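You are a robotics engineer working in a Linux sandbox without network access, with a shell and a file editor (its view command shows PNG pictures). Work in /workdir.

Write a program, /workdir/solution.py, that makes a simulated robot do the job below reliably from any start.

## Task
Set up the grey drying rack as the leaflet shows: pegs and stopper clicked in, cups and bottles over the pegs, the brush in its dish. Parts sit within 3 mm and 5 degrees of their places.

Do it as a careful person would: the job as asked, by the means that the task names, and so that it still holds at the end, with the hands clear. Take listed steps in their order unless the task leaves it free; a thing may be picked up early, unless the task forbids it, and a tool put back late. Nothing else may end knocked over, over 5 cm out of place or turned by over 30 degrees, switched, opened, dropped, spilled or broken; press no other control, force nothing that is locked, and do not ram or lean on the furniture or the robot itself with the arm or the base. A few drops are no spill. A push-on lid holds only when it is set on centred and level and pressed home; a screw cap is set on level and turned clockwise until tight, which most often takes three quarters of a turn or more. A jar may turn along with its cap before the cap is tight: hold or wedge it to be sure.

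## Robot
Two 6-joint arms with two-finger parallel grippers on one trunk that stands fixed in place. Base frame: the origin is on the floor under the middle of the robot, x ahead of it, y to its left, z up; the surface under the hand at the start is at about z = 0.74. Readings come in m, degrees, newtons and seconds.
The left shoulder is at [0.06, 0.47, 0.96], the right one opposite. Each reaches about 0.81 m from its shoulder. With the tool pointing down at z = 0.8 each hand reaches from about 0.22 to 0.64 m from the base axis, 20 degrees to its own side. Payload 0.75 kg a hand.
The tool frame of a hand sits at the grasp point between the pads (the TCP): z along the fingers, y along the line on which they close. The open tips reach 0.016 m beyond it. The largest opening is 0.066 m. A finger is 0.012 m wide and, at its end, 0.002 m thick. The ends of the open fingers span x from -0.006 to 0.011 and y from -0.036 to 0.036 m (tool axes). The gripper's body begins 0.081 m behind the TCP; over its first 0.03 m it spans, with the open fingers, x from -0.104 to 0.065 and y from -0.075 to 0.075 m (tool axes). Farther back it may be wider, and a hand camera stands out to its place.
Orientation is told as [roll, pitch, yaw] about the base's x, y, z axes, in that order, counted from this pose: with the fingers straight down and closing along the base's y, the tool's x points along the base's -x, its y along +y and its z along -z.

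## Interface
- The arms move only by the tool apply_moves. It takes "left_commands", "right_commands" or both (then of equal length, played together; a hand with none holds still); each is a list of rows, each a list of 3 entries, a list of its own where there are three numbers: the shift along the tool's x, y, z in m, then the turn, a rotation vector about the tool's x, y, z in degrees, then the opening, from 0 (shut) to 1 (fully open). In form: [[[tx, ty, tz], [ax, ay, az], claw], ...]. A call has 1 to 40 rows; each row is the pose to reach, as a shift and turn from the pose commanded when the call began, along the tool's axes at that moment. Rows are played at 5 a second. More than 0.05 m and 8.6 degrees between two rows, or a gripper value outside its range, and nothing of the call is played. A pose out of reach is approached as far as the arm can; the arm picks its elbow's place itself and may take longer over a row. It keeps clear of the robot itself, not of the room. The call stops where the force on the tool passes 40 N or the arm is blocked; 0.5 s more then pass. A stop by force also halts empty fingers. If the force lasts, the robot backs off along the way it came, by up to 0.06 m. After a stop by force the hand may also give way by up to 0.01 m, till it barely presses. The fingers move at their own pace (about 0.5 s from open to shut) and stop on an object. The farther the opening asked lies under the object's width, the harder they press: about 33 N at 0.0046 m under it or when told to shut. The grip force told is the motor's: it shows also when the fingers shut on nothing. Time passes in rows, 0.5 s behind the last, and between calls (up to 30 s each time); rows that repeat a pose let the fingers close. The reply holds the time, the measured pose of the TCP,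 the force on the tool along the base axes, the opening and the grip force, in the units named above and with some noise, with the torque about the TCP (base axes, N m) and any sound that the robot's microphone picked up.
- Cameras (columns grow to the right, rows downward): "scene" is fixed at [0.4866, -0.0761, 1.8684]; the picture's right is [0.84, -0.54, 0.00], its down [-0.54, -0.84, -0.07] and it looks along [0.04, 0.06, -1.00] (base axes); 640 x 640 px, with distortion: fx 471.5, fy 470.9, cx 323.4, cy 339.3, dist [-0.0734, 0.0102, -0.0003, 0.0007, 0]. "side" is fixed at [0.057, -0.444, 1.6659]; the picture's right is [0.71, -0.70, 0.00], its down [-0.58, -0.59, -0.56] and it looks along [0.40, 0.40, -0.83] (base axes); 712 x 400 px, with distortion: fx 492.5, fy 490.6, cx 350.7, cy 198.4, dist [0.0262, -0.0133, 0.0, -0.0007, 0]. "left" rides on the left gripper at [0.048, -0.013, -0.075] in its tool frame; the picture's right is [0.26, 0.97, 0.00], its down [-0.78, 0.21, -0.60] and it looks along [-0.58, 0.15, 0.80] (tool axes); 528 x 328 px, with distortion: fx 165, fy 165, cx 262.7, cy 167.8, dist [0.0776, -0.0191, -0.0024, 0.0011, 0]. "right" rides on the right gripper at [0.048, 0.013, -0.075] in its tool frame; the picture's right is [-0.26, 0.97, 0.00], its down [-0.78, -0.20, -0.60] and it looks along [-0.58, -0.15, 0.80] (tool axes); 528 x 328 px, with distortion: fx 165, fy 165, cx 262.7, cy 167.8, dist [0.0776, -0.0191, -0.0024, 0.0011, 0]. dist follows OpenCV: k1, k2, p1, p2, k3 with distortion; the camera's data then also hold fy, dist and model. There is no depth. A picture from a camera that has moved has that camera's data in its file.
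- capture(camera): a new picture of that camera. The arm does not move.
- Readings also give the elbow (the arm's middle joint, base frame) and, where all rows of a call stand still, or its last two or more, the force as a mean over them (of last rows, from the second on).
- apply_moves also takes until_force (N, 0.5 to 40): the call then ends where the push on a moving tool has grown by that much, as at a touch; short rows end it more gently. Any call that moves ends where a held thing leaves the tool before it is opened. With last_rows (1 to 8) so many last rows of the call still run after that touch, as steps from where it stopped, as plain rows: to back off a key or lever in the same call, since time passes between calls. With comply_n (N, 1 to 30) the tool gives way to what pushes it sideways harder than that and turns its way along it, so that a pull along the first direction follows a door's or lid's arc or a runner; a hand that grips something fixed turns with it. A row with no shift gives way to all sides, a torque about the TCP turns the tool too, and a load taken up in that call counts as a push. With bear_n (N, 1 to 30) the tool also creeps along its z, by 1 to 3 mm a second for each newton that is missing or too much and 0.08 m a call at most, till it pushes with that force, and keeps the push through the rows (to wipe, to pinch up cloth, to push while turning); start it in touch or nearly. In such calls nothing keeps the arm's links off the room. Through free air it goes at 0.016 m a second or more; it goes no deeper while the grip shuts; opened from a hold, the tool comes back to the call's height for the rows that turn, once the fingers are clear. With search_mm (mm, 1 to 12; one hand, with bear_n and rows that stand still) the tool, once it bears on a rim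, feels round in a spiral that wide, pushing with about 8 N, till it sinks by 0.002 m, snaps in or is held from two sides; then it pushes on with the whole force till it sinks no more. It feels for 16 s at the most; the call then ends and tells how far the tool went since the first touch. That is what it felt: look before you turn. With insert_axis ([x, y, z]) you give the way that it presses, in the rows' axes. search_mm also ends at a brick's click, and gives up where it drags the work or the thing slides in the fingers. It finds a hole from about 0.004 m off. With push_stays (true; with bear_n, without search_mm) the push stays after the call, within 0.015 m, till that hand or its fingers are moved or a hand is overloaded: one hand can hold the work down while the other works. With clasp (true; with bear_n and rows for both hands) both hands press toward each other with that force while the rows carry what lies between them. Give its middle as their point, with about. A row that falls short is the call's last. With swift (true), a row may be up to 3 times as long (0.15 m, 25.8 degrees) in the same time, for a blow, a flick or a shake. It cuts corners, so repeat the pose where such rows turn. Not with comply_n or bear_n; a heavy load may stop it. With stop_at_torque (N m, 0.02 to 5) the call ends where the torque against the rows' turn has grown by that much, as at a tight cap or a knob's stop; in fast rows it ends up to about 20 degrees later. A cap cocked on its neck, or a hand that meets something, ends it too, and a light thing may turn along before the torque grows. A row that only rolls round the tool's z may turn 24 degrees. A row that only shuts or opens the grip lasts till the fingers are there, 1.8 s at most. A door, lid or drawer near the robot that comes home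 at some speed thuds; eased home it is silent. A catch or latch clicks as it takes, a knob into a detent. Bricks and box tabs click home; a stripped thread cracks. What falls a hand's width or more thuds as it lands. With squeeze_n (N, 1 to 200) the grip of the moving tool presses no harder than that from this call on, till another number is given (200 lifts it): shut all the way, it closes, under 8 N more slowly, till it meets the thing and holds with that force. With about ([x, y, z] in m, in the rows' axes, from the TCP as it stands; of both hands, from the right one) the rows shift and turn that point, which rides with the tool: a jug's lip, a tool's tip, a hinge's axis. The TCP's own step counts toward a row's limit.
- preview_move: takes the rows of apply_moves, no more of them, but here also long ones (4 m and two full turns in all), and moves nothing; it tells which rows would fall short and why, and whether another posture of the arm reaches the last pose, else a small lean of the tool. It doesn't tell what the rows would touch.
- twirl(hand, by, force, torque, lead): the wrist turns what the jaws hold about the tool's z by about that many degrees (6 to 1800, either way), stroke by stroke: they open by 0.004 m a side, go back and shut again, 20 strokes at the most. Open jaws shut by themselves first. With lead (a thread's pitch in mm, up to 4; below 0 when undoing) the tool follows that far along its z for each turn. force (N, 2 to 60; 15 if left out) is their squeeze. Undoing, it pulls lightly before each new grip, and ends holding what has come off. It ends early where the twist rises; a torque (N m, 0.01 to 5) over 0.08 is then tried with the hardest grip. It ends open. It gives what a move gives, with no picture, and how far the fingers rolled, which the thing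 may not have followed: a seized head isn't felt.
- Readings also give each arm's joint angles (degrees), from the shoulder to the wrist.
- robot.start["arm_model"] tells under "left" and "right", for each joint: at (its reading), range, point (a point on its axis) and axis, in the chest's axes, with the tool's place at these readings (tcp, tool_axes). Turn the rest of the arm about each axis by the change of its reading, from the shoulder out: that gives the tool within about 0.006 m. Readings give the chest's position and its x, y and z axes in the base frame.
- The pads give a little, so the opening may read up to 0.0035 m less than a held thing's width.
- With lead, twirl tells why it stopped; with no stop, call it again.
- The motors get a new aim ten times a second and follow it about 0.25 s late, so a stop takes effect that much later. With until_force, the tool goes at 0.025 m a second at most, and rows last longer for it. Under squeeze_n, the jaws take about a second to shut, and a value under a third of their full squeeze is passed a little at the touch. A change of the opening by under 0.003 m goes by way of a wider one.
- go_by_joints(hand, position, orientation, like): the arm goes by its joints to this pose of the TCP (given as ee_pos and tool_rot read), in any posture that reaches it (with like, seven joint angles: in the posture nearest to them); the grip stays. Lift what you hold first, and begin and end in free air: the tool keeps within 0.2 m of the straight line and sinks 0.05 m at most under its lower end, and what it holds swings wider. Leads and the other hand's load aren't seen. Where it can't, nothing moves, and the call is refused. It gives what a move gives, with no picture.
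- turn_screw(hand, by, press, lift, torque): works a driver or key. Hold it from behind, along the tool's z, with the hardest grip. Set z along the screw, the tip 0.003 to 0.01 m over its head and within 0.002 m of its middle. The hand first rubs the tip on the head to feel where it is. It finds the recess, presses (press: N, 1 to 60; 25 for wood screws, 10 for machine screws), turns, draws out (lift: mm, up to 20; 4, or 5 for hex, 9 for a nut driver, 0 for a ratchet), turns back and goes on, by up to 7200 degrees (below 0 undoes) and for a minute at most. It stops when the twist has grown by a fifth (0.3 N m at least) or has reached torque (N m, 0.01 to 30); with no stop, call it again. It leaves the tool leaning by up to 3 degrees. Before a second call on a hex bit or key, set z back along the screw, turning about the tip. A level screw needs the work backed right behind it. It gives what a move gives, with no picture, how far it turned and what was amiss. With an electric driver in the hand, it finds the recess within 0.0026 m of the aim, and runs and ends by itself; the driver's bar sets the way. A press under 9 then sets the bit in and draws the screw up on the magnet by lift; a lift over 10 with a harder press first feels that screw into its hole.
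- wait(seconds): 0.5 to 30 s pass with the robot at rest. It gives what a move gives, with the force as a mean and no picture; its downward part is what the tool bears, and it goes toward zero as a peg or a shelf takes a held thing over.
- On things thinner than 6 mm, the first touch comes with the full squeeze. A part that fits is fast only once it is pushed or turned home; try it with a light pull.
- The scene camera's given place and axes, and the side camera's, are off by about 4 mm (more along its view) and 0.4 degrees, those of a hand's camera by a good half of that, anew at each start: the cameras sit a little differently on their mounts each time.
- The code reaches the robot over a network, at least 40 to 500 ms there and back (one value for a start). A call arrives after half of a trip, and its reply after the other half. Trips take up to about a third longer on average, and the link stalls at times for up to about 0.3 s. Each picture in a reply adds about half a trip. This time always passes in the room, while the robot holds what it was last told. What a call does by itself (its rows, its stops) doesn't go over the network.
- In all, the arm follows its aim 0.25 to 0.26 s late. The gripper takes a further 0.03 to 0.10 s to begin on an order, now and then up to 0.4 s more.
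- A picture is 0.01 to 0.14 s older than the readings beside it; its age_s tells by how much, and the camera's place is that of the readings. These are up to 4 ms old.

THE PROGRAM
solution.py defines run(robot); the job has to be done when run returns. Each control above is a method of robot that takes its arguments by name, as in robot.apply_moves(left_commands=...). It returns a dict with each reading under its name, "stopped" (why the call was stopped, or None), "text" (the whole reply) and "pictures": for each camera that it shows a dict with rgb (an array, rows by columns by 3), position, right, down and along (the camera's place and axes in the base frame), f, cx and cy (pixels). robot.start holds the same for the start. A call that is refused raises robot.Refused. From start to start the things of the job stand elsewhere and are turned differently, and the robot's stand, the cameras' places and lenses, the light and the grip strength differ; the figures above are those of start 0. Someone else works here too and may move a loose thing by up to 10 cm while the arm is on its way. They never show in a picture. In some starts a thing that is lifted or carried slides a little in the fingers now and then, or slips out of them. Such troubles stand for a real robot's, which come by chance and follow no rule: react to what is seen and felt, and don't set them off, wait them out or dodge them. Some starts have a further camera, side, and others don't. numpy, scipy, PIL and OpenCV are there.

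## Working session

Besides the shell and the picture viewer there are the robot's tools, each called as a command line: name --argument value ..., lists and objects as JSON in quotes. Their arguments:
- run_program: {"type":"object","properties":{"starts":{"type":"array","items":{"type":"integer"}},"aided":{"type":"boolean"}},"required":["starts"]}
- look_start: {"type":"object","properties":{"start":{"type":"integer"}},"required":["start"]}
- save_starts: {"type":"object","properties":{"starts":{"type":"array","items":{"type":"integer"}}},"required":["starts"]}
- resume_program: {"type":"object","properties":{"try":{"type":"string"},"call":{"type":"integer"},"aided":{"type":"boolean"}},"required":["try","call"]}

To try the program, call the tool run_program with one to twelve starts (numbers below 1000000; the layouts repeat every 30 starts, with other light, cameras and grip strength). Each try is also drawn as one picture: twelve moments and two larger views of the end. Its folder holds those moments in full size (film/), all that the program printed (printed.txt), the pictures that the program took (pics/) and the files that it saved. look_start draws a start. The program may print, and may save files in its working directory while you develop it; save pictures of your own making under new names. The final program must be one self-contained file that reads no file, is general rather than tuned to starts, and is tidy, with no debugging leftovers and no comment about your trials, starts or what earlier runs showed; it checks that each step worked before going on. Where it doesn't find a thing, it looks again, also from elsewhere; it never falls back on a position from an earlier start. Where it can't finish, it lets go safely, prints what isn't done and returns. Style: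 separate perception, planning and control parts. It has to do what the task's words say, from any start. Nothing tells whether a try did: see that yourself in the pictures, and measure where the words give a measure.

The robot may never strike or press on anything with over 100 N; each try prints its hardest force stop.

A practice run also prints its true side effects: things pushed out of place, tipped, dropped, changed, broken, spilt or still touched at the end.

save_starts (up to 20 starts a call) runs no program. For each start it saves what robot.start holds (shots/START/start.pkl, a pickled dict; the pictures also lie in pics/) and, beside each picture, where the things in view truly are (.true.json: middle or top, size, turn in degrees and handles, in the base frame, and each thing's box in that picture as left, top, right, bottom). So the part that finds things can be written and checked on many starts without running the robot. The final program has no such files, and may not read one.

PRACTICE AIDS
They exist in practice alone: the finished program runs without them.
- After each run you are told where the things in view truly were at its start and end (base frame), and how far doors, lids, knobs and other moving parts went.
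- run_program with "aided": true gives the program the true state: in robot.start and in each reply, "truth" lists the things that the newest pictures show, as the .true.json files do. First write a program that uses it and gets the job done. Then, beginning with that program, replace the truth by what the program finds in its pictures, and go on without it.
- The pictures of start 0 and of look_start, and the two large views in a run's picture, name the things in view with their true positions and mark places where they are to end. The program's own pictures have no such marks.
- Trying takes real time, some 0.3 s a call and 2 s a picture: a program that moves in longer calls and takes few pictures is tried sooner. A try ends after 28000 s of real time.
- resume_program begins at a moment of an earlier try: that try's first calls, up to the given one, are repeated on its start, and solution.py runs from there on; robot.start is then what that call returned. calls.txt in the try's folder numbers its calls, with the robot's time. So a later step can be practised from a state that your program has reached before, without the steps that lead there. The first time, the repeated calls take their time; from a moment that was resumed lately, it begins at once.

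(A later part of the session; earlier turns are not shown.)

```bash
cd /workdir; python tmp/bias2.py "[(-0.35,0),(-0.35,-0.4),(-0.5,0)]"; cat src/20_vision.py
```

```text
-0.35 0
[[-0.21 -0.1  -0.48 -0.63 -0.53 -0.46  0.41  0.18 -0.03]
 [ 0.02 -0.28  0.01 -0.01 -0.06 -0.15  0.05 -0.47 -0.14]
 [-0.19 -0.22 -0.43 -0.38 -0.38 -0.42  0.38  0.43  0.17]
 [-0.08 -0.19  0.22 -0.49  0.38  0.24 -0.16 -0.26 -0.06]
 [ 0.99  0.89  0.99  0.98  0.93  0.95  0.88  0.98  0.97]]
-0.35 -0.4
[[-0.05  0.02 -0.24 -0.6  -0.4  -0.46  0.54  0.09 -0.08]
 [ 0.04 -0.28  0.03  0.   -0.03 -0.14  0.08 -0.37 -0.14]
 [-0.06 -0.13 -0.2  -0.37 -0.27 -0.42  0.5   0.29  0.09]
 [ 0.01 -0.25  0.13 -0.47  0.3   0.24 -0.2  -0.24 -0.03]
 [ 0.99  0.89  0.99  0.98  0.92  0.95  0.88  0.98  0.97]]
-0.5 0
[[ 0.    0.11 -0.31 -0.5  -0.34 -0.33  0.57  0.4   0.18]
 [-0.06 -0.23  0.11 -0.14  0.06 -0.05  0.06 -0.63 -0.09]
 [ 0.04 -0.02 -0.23 -0.2  -0.16 -0.26  0.53  0.7   0.43]
 [-0.05 -0.25  0.23 -0.47  0.3   0.21 -0.23 -0.26 -0.04]
 [ 0.99  0.89  0.99  0.98  0.93  0.95  0.88  0.97  0.97]]
# ----------------------------------------------------------------------------
# Perception: pictures, outlines and model fitting
# ----------------------------------------------------------------------------

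class View:
    """A picture together with its lens and the camera's pose (x right, y down, z along)."""

    def __init__(self, picture, pose=None, gains=(1.0, 1.0, 1.0)):
        self.rgb = np.asarray(picture["rgb"], np.float32) * np.asarray(gains, np.float32)
        self.height, self.width = self.rgb.shape[:2]
        self.focal = np.array([picture["f"], picture.get("fy", picture["f"])], float)
        self.centre = np.array([picture["cx"], picture["cy"]], float)
        self.dist = np.array(picture.get("dist", np.zeros(5)), float)
        self.pose = pose or stated_pose(picture)
        self.blind = np.zeros((self.height, self.width), np.uint8)
        self.likenesses = {}

    def likeness(self, colour):
        """How well each pixel falls within a colour's ranges, from 0 to 1."""
        if colour not in self.likenesses:
            rgb = cv2.GaussianBlur(self.rgb, (0, 0), 0.6)
            hue, saturation, value = np.moveaxis(cv2.cvtColor(rgb / 255, cv2.COLOR_RGB2HSV), -1, 0)
            first, last, palest, deepest, darkest = colour
            room = [((last - first) / 2 - np.abs(wrap(hue - (first + last) / 2))) / 4,
                    (saturation - palest) / 0.08, (deepest - saturation) / 0.08, (value - darkest) / 0.12]
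            likeness = np.clip(np.minimum.reduce(room) + 0.5, 0, 1).astype(np.float32)
            if colour is PALE:
                likeness *= whiter_than_ground(rgb)
            else:
                likeness[within_patches(likeness > 0.5) & (value > 0.62) & (saturation < palest + 0.04)] = 1
            self.likenesses[colour] = likeness
        return self.likenesses[colour]

    def project(self, points, pose=None):
        pose = pose or self.pose
        local = (np.asarray(points, float) - pose.p) @ pose.R
        xy = local[..., :2] / np.maximum(local[..., 2:], 1e-3)
        radius = np.maximum(np.linalg.norm(xy, axis=-1, keepdims=True), 1e-9)
        x, y = np.moveaxis(xy * np.minimum(1.0, 1.9 / radius), -1, 0)   # the lens model holds up to here
        k1, k2, p1, p2, k3 = self.dist
        r2 = x * x + y * y
        gain = 1 + r2 * (k1 + r2 * (k2 + r2 * k3))
        bent = np.stack([x * gain + 2 * p1 * x * y + p2 * (r2 + 2 * x * x),
                         y * gain + 2 * p2 * x * y + p1 * (r2 + 2 * y * y)], -1)
        return bent * np.clip(radius / 1.9, 1.0, 8.0) * self.focal + self.centre

    def rays(self, pixels):
        K = np.array([[self.focal[0], 0, self.centre[0]], [0, self.focal[1], self.centre[1]], [0, 0, 1]])
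        flat = cv2.undistortPointsIter(np.asarray(pixels, float).reshape(-1, 1, 2), K, self.dist,
                                       None, None, (3, 30, 1e-8)).reshape(-1, 2)
        return unit(np.c_[flat, np.ones(len(flat))] @ self.pose.R.T)

    def on_plane(self, pixels, z):
        rays = self.rays(pixels)
        return self.pose.p + rays * ((z - self.pose.p[2]) / rays[:, 2:])

    def depth(self, points):
        return (np.asarray(points, float) - self.pose.p) @ self.pose.axis

    def inside(self, pixels, margin=2):
        return np.all((pixels >= margin) & (pixels <= [self.width - 1 - margin, self.height - 1 - margin]), -1)

    def lookup(self, image, pixels):
        index = np.clip(np.rint(pixels).astype(int), 0, [self.width - 1, self.height - 1])
        return image[index[..., 1], index[..., 0]]

    def sample(self, pixels):
        """Colours at a two-dimensional array of pixels."""
        pixels = pixels.astype(np.float32)
        return cv2.remap(self.rgb, pixels[..., 0], pixels[..., 1], cv2.INTER_LINEAR,
                         borderMode=cv2.BORDER_REPLICATE)

    def fill(self, image, points, value):
        """Paint the convex hull of some points into an image."""
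        if self.depth(points).max() > 0.005:
            hull = cv2.convexHull(np.rint(self.project(points) * 16).astype(np.int32))
            cv2.fillConvexPoly(image, hull, value, shift=4)


def whiter_than_ground(rgb):
    """From 0 to 1: how clearly each pixel is less yellow, or much brighter, than what lies around it."""
    ground = cv2.medianBlur(np.clip(rgb, 1, 255).astype(np.uint8), 71).astype(np.float32)
    bluer = rgb[..., 2] / np.maximum(rgb[..., 0], 1) - ground[..., 2] / ground[..., 0]
    brighter = rgb.min(2) / ground.min(2) - 1
    return np.clip(np.maximum(bluer / 0.05, brighter / 0.4) - 0.5, 0, 1)


def within_patches(mask):
    """The convex hulls of a mask's patches, which take in the glare on them."""
    hulls = np.zeros(mask.shape, np.uint8)
    for outline in cv2.findContours(mask.astype(np.uint8), cv2.RETR_EXTERNAL, cv2.CHAIN_APPROX_SIMPLE)[0]:
        if cv2.contourArea(outline) > 20:
            cv2.fillConvexPoly(hulls, cv2.convexHull(outline), 1)
    return hulls > 0


def stated_pose(picture):
    axes = np.array([picture["right"], picture["down"], picture["along"]], float).T
    return Pose(picture["position"], Rotation.from_matrix(axes).as_matrix())


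def circle(radius, z, count=24):
    angle = np.linspace(0, 2 * np.pi, count, endpoint=False)
    return np.c_[radius * np.cos(angle), radius * np.sin(angle), np.full(count, z)]


def draw_solid(view, image, shape, pose, value):
    rings = [pose.apply(circle(r, z)) for r, z in shape.profile]
    for lower, upper in zip(rings, rings[1:]):
        view.fill(image, np.vstack([lower, upper]), value)


def solid_outline(view, shape, pose, spacing=2.5):
    """Points of a turned solid that lie on its outline, and their outward normals, in its own frame."""
    eye = pose.inverse().apply(view.pose.p)
    away, facing = np.hypot(eye[0], eye[1]), np.arctan2(eye[1], eye[0])
    pitch = spacing * max(view.depth(middle_of(shape, pose)), 0.05) / view.focal[0]
    profile = np.vstack([[0, shape.profile[0, 1]], shape.profile, [0, shape.profile[-1, 1]]])
    along = np.diff(profile, axis=0)
    faces = unit(np.c_[along[:, 1], -along[:, 0]])
    points, normals = [], []
    for (r, z), below, above in zip(profile[1:-1], faces, faces[1:]):
        if below[0] * above[1] - below[1] * above[0] <= 0:
            continue
        angle = np.linspace(0, 2 * np.pi, max(12, int(2 * np.pi * r / pitch)), endpoint=False)
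        seen = [face[0] * (away * np.cos(angle) - r) + face[1] * (eye[2] - z) for face in (below, above)]
        edge = seen[0] * seen[1] < 0
        normal = unit(np.outer(np.abs(seen[1][edge]), below) + np.outer(np.abs(seen[0][edge]), above))
        points.append(np.c_[np.full(edge.sum(), r), angle[edge], np.full(edge.sum(), z)])
        normals.append(normal)
    for (r, z), step, face in zip(profile, along, faces):
        if abs(face[0]) < 1e-6 or away < 1e-6:
            continue
        cosine = (r - face[1] * (eye[2] - z) / face[0]) / away
        if abs(cosine) < 1:
            count = max(1, int(np.hypot(*step) / pitch))
            share = (np.arange(count) + 0.5) / count
            for angle in (np.arccos(cosine), -np.arccos(cosine)):
                points.append(np.c_[r + share * step[0], np.full(count, angle), z + share * step[1]])
                normals.append(np.tile(face, (count, 1)))
    (r, angle, z), normals = np.vstack(points).T, np.vstack(normals)
    c, s = np.cos(angle + facing), np.sin(angle + facing)
    return np.c_[r * c, r * s, z], np.c_[normals[:, 0] * c, normals[:, 0] * s, normals[:, 1]]


class Marks:
    """Model points (in a body's frame) where the picture should show an edge, or a dark line of some width."""

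    def __init__(self, view, pose, points, normals, contrast, line=0.0, weight=1.0):
        self.points, self.contrast, self.line, self.weight = points, np.array(contrast, np.float32), line, weight
        world, outward = pose.apply(points), normals @ pose.R.T
        self.pixels = view.project(world)
        along = unit(np.cross(world - view.pose.p, outward))
        tangent = unit(view.project(world + 1e-4 * along) - self.pixels)
        across = np.c_[-tangent[:, 1], tangent[:, 0]]
        scale = np.sum(across * (view.project(world + 1e-4 * outward) - self.pixels), 1) / 1e-4
        self.across = across * np.sign(scale)[:, None]
        self.flank = np.clip(np.abs(scale) * line + 3, 4, 12).astype(int)
        self.keep((view.depth(world) > 0.02) & view.inside(self.pixels, 3) & (view.lookup(view.blind, self.pixels) == 0))

    def keep(self, chosen):
        self.points, self.pixels = self.points[chosen], self.pixels[chosen]
        self.across, self.flank = self.across[chosen], self.flank[chosen]
        return self

    def __len__(self):
        return len(self.points)

    def response(self, view, reach):
        """How well each place across each mark looks like it, in half-pixel steps up to reach."""
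        margin = int(self.flank.max()) if self.line else 2
        steps = np.arange(-2 * reach - margin, 2 * reach + margin + 1) * 0.5
        line = self.pixels[:, None] + steps[None, :, None] * self.across[:, None]
        side = np.c_[-self.across[:, 1], self.across[:, 0]][:, None]
        tone = (view.sample(line - side) + view.sample(line) + view.sample(line + side)) @ self.contrast.T / 3
        if not self.line:
            return ((tone[:, :-4] + tone[:, 1:-3] - tone[:, 3:-1] - tone[:, 4:]) / 2).max(2)
        row, middle, flank = np.arange(len(tone))[:, None], margin + np.arange(4 * reach + 1), self.flank[:, None]
        left, right = tone[row, middle - flank], tone[row, middle + flank]
        core = (tone[row, middle - flank // 3] + tone[row, middle] + tone[row, middle + flank // 3]) / 3
        return ((left + right) / 2 - core - 0.4 * np.abs(left - right)).max(2)

    def measure(self, view, reach):
        """Offset of the best match across each mark, and how far it can be trusted (0 to 1)."""
        score = self.response(view, reach)
        steps = (np.arange(score.shape[1]) - 2 * reach) * 0.5
        peak = np.zeros_like(score, bool)
        peak[:, 1:-1] = (score[:, 1:-1] >= score[:, :-2]) & (score[:, 1:-1] > score[:, 2:])
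        rating = np.where(peak, np.sqrt(np.maximum(score, 0)) * np.exp(-0.5 * (steps / reach) ** 2), 0)
        best = np.clip(rating.argmax(1), 1, score.shape[1] - 2)
        row = np.arange(len(score))
        left, top, right = score[row, best - 1], score[row, best], score[row, best + 1]
        fine = 0.5 * (left - right) / np.minimum(left - 2 * top + right, -1e-6)
        floor = 1.5 if self.line else 4.0
        trust = np.clip(top / floor - 1, 0, 3) / 3 * (rating[row, best] > 0)
        return steps[best] + 0.5 * np.clip(fine, -1, 1), trust


def solid_marks(view, shape, pose, cover=None, seat=None):
    """Marks on the visible outline of a solid; seat is its pose within a larger body at pose."""
    place = pose if seat is None else pose @ seat
    points, normals = solid_outline(view, shape, place)
    if seat is not None:
        points, normals = seat.apply(points), normals @ seat.R.T
    marks = Marks(view, pose, points, normals, shape.contrast)
    own = np.zeros_like(view.blind)
    draw_solid(view, own, shape, place, 1)
    marks.keep(view.lookup(own, marks.pixels + 1.8 * marks.across) == 0)
    if cover is not None:
        marks.keep(view.lookup(cover, marks.pixels) == 0)
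    return marks


def cover_of(view, things, grow=2):
    """Mask of what the (shape, pose) pairs hide."""
    image = np.zeros_like(view.blind)
    for shape, pose in things:
        if view.depth(middle_of(shape, pose)) > 0.02:
            draw_solid(view, image, shape, pose, 1)
    return cv2.dilate(image, np.ones((2 * grow + 1, 2 * grow + 1), np.uint8))


def cover_before(view, pose, things):
    """Mask of what may hide a thing at pose: nearer things, and the near wall of one that it stands in."""
    away = lambda other: np.linalg.norm((other.p - view.pose.p)[:2])
    around = lambda other: np.linalg.norm((other.p - pose.p)[:2]) < 0.015
    image = cover_of(view, [(shape, other) for shape, other in things if away(other) < away(pose) and not around(other)])
    for shape, other in things:
        if shape in (DISH, RING) and around(other):
            rings = [other.apply(circle(shape.radius - WALL - 0.001, shape.height + 0.001)),
                     other.apply(circle(shape.radius, 0))]
            for k in np.nonzero((rings[1] - other.p)[:, :2] @ unit((view.pose.p - other.p)[:2]) > -0.01)[0]:
                view.fill(image, np.array([ring[k - n] for ring in rings for n in (0, 1)]), 1)
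    return image


def best_shift(view, groups, reach):
    """The shift in the picture, up to reach pixels, that lays most marks on fitting edges."""
    grid = np.arange(-reach, reach + 1.0)
    shifts = np.stack(np.meshgrid(grid, grid), -1).reshape(-1, 2)
    shifts = shifts[np.hypot(*shifts.T) <= reach]
    total = np.zeros(len(shifts))
    for marks in groups:
        if len(marks) and not marks.line:
            score = np.sqrt(np.clip(marks.response(view, reach), 0, 40))
            index = np.rint(2 * (marks.across @ shifts.T + reach)).astype(int)
            total += marks.weight * np.take_along_axis(score, index, 1).sum(0)
    return shifts[np.argmax(total * (1 - 0.1 * np.sum(shifts ** 2, 1) / reach ** 2))]


class Fit:
    """A fitted pose, with the share of its marks that the picture confirms and its information matrix."""

    def __init__(self, pose, support=0.0, count=0, information=None):
        self.pose, self.support, self.count = pose, support, count
        self.information = np.zeros((6, 6)) if information is None else information

    def good(self, support=0.5, count=12):
        return self.support >= support and self.count >= count


def fit_pose(view, marks_at, prior, spread, search=0, reaches=(4, 3, 2, 2), begin=None):
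    """Move a body from its prior pose until its marks lie on the picture's edges.

    marks_at(pose) lists its marks, spread holds the prior's six standard deviations, and
    search is how many pixels far to look for it first."""
    pose = begin or prior
    stiffness = np.diag(1.0 / np.asarray(spread, float) ** 2)

    def jacobian(world):
        here = view.project(world)
        moves = [np.tile(e, (len(world), 1)) for e in np.eye(3)] + [np.cross(e, world - pose.p) for e in np.eye(3)]
        return here, np.stack([(view.project(world + 1e-5 * m) - here) / 1e-5 for m in moves], -1)

    if search:
        groups = [m for m in marks_at(pose) if len(m)]
        if not groups:
            return Fit(pose)
        shift = best_shift(view, groups, search)
        J = jacobian(pose.apply(np.vstack([m.points for m in groups])))[1].mean(0)
        pose = pose.nudged(np.linalg.solve(25 * J.T @ J + stiffness, 25 * J.T @ shift))
    for reach in reaches:
        groups = [m for m in marks_at(pose) if len(m)]
        if sum(map(len, groups)) < 6:
            return Fit(pose)
        offset, trust = (np.concatenate(x) for x in zip(*[m.measure(view, reach) for m in groups]))
        points, across = np.vstack([m.points for m in groups]), np.vstack([m.across for m in groups])
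        found = np.vstack([m.pixels for m in groups]) + offset[:, None] * across
        weight = np.concatenate([np.full(len(m), m.weight) for m in groups])
        for scale in (reach / 2, reach / 3, reach / 4):
            here, J = jacobian(pose.apply(points))
            miss = np.sum((found - here) * across, 1)
            J = np.einsum("ni,nij->nj", across, J)
            w = weight * trust / (1 + (miss / scale) ** 2) ** 2
            information = J.T @ (w[:, None] * J)
            pose = pose.nudged(np.linalg.solve(information + stiffness,
                                               J.T @ (w * miss) + stiffness @ pose.step_to(prior)))
    hits = (np.abs(miss) < 1.0) & (trust > 0.15)
    return Fit(pose, float(np.average(hits, weights=weight)), int(hits.sum()), information)
```

```bash
cd /workdir; cat tmp/faults1.py; for f in runs/0{04,06,11,12,13}_*/log.txt; do echo "== $f"; grep -E "FAULT \(|TROUBLE|thud|CARRY" $f | grep -v "out of reach" | cut -c1-150 | head -12; done 2>/dev/null | grep -v "^==.*NOTHING" | head -150
```

```text
FAULTS.update({17:[('short peg',1,'tumble'),('yellow cup',0,'tumble')],
18:[('tall peg',0,'tumble'),('blue cup',0,'mid')],
19:[('stopper',0,'tumble'),('orange cup',1,'tumble')],
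20:[('dish',0,'mid'),('brush',0,'tumble')],
21:[('pink bottle',0,'tumble')],
22:[('short peg',2,'mid'),('short peg',4,'over'),('purple bottle',0,'mid')],
23:[('tall peg',1,'mid'),('stopper',0,'mid'),('blue cup',1,'over')],
24:[('orange cup',0,'tumble'),('brush',0,'mid'),('purple bottle',0,'tumble')],
25:[('short peg',0,'tumble'),('dish',0,'over'),('yellow cup',1,'mid'),('pink bottle',0,'over')]})
== runs/004_*/log.txt
== runs/006_*/log.txt
== runs/011_start0/log.txt
 440  803.5 TROUBLE the dish does not sit right
 526  929.1 TROUBLE the dish does not sit right
 793 1377.9 TROUBLE the rack is not where it was
 812 1426.4 TROUBLE the rack is not where it was
 833 1477.1 TROUBLE the rack is not where it was
 853 1526.1 TROUBLE the rack is not where it was
 873 1575.8 TROUBLE the rack is not where it was
 892 1624.1 TROUBLE the rack is not where it was
== runs/011_start3/log.txt
  64  116.4 TROUBLE the dish is not where it was
  68  123.0 TROUBLE the dish is not in sight
  70  123.0 TROUBLE the dish is not in sight
  72  123.0 TROUBLE the dish is not in sight
  74  123.0 TROUBLE the dish is not in sight
  76  123.0 TROUBLE the dish is not in sight
== runs/011_start4/log.txt
  84  165.8 TROUBLE the brush is not where it was
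 456  816.8 TROUBLE the dish does not sit right
 699 1218.4 TROUBLE the rack is not where it was
 718 1264.8 TROUBLE the rack is not where it was
 738 1312.7 TROUBLE the rack is not where it was
 759 1361.7 TROUBLE the rack is not where it was
 779 1409.5 TROUBLE the rack is not where it was
 798 1456.1 TROUBLE the rack is not where it was
== runs/011_start5/log.txt
 363  608.9 TROUBLE the stopper does not go on
 371  627.9 TROUBLE in recovery the rack cannot be made out
 372  627.9 TROUBLE in recovery the rack cannot be made out
 373  627.9 TROUBLE in recovery the rack cannot be made out
 482  779.8 TROUBLE the dish does not sit right
 577  900.8 TROUBLE the dish does not sit right
 853 1307.3 TROUBLE the rack is not where it was
 862 1329.2 TROUBLE in recovery the rack cannot be made out
 863 1329.2 TROUBLE in recovery the rack cannot be made out
 864 1329.2 TROUBLE in recovery the rack cannot be made out
 875 1354.7 TROUBLE the rack is not where it was
 882 1374.4 TROUBLE in recovery the rack cannot be made out
== runs/011_start6/log.txt
  64  112.4 TROUBLE the dish is not where it was
  68  118.8 TROUBLE the dish is not in sight
  70  118.8 TROUBLE the dish is not in sight
  72  118.8 TROUBLE the dish is not in sight
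  74  118.8 TROUBLE the dish is not in sight
  76  118.8 TROUBLE the dish is not in sight
== runs/011_start7/log.txt
 637  933.6 TROUBLE the rack is not where it was
 656  974.4 TROUBLE the rack is not where it was
 663  992.1 TROUBLE in recovery the rack cannot be made out
 675 1014.1 TROUBLE the rack is not where it was
 694 1054.9 TROUBLE the rack is not where it was
 713 1095.2 TROUBLE the rack is not where it was
 731 1135.0 TROUBLE the rack is not where it was
 738 1152.5 TROUBLE in recovery the rack cannot be made out
 739 1152.5 TROUBLE in recovery the rack cannot be made out
 740 1152.5 TROUBLE in recovery the rack cannot be made out
== runs/012_start0/log.txt
 460  872.5 TROUBLE the rack is not where it was
 481  919.3 TROUBLE the rack is not where it was
 504  968.8 TROUBLE the rack is not where it was
 542 1040.4 TROUBLE the rack is not where it was
 769 1472.2 TROUBLE the brush does not sit right
 804 1527.6 TROUBLE the brush does not sit right
== runs/012_start10/log.txt
 472  799.9 TROUBLE the rack is not where it was
 496  847.2 TROUBLE the rack is not where it was
 516  886.9    reply apply_moves stopped in row 12 (right hand): the held thing left the tool; the commanded pose is now the measured one ['heard: thu
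 516  886.9 TROUBLE the right arm has stopped (stopped in row 12 (right hand): the held thing left the tool; the commanded pose is now the measured on
 523  900.4 TROUBLE the orange cup is not where it was
 529  912.4 TROUBLE the orange cup is not where it was
 535  924.2 TROUBLE the orange cup is not where it was
== runs/012_start11/log.txt
== runs/012_start12/log.txt
 641  986.6 TROUBLE the rack is not back in its place
== runs/012_start13/log.txt
== runs/012_start3/log.txt
 598  986.5 TROUBLE the yellow cup does not sit right
 647 1108.2 TROUBLE the rack is not back in its place
 664 1146.3 TROUBLE the rack is not back in its place
 681 1184.8 TROUBLE the rack is not back in its place
 698 1223.2 TROUBLE the rack is not back in its place
 715 1261.4 TROUBLE the rack is not back in its place
 732 1300.2 TROUBLE the rack is not back in its place
== runs/012_start6/log.txt
  61  109.4 TROUBLE the dish is not where it was
 381  610.3 TROUBLE the right arm has stopped (stopped in row 8 (right hand): the held thing left the tool; the commanded pose is now the measured one
 707 1130.4 TROUBLE the rack is not back in its place
 726 1172.8 TROUBLE the rack is not back in its place
== runs/012_start9/log.txt
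  65  121.5 TROUBLE the dish is not where it was
 387  669.4 TROUBLE the stopper does not go on
 432  744.1 TROUBLE the stopper does not go on
 474  816.3 TROUBLE the stopper does not go on
 512  884.5 TROUBLE the stopper does not go on
 558  963.2 TROUBLE the stopper does not go on
== runs/013_start14/log.txt
  85  139.6 TROUBLE the left arm has stopped (stopped in row 3 (left hand): the held thing left the tool; the commanded pose is now the measured one)
 113  191.4 TROUBLE the right arm has stopped (stopped in row 9 (right hand): the held thing left the tool; the commanded pose is now the measured one
 125  227.2 TROUBLE there is no way to move the brush
 136  265.7 TROUBLE there is no way to move the brush
 147  308.8 TROUBLE there is no way to move the brush
 158  345.9 TROUBLE there is no way to move the brush
== runs/013_start15/log.txt
  63  122.5 TROUBLE the dish is not where it was
 632 1146.2 TROUBLE the rack is not back in its place
 641 1168.6 TROUBLE the rack is not back in its place
 650 1190.9 TROUBLE the rack is not back in its place
 658 1211.9 TROUBLE the rack is not back in its place
 666 1233.3 TROUBLE the rack is not back in its place
 674 1254.4 TROUBLE the rack is not back in its place
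== runs/013_start16/log.txt
 634 1143.0 TROUBLE the rack is not back in its place
 643 1164.7 TROUBLE the rack is not back in its place
 652 1186.7 TROUBLE the rack is not back in its place
 660 1207.7 TROUBLE the rack is not back in its place
 671 1232.2 TROUBLE the rack is not back in its place
 679 1253.1 TROUBLE the rack is not back in its place
== runs/013_start17/log.txt
 156  258.6 FAULT ('short peg', 1, 'tumble') [267.  415.4 774.4] lean 64 to 54
 162  271.5 TROUBLE the short peg is not in the hand
 171  289.6 TROUBLE there is no way to move the short peg
 179  307.0 TROUBLE there is no way to move the short peg
 187  324.1 TROUBLE there is no way to move the short peg
 195  343.4 TROUBLE there is no way to move the short peg
 203  361.1 TROUBLE there is no way to move the short peg
== runs/013_start18/log.txt
 300  440.9 FAULT ('tall peg', 0, 'tumble') [310.8 312.2 769.6] lean 39 to -39
 306  454.0 TROUBLE the tall peg is not in the hand
 315  470.4 TROUBLE there is no way to move the tall peg
 323  487.7 CARRY tall peg [317.1 303.9 754.2] lean 95 to -52 left 95 0 0 [463.4 415.2 760.6] lean 96 cost 2.5
 341  514.0 CARRY tall peg [465.4 418.5 761.1] lean 95 to -10 left 70 0 15 [500.4 249.6 746. ] lean 11 cost 5.3
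 487  729.4 FAULT ('blue cup', 0, 'mid') [ 419.1 -257.2  821.7] lean 0 to -132
 493  742.2 TROUBLE the blue cup is not in the hand
 502  757.9 CARRY blue cup [ 254.1 -279.   765.5] lean 93 to 4 right 80 0 -15 [ 427.7 -400.2  754.3] lean 24 cost 5.7
 727 1127.4 TROUBLE the rack is not back in its place
 739 1144.9 TROUBLE the rack is not back in its place
 751 1162.4 TROUBLE the rack is not back in its place
 763 1179.9 TROUBLE the rack is not back in its place
== runs/013_start19/log.txt
 340  531.2 FAULT ('stopper', 0, 'tumble') [472.2 258.1 764.6] lean 60 to 31
 346  545.8 TROUBLE the stopper is not in the hand
 357  565.1 CARRY stopper [476.6 251.9 748.3] lean 60 to 26 left 45 0 2 [654.  328.4 745.1] lean 0 cost 3.8
 476  749.2 FAULT ('orange cup', 1, 'tumble') [ 237.  -224.3  782.1] lean 65 to 3
 482  762.8 TROUBLE the orange cup is not in the hand
 491  779.6 CARRY orange cup [ 249.  -222.5  765.4] lean 93 to 3 right 60 0 -31 [ 433.8 -267.   743. ] lean 0 cost 8.3
 650 1083.2 TROUBLE the rack is not back in its place
 658 1102.2 TROUBLE the rack is not back in its place
 666 1121.2 TROUBLE the rack is not back in its place
```

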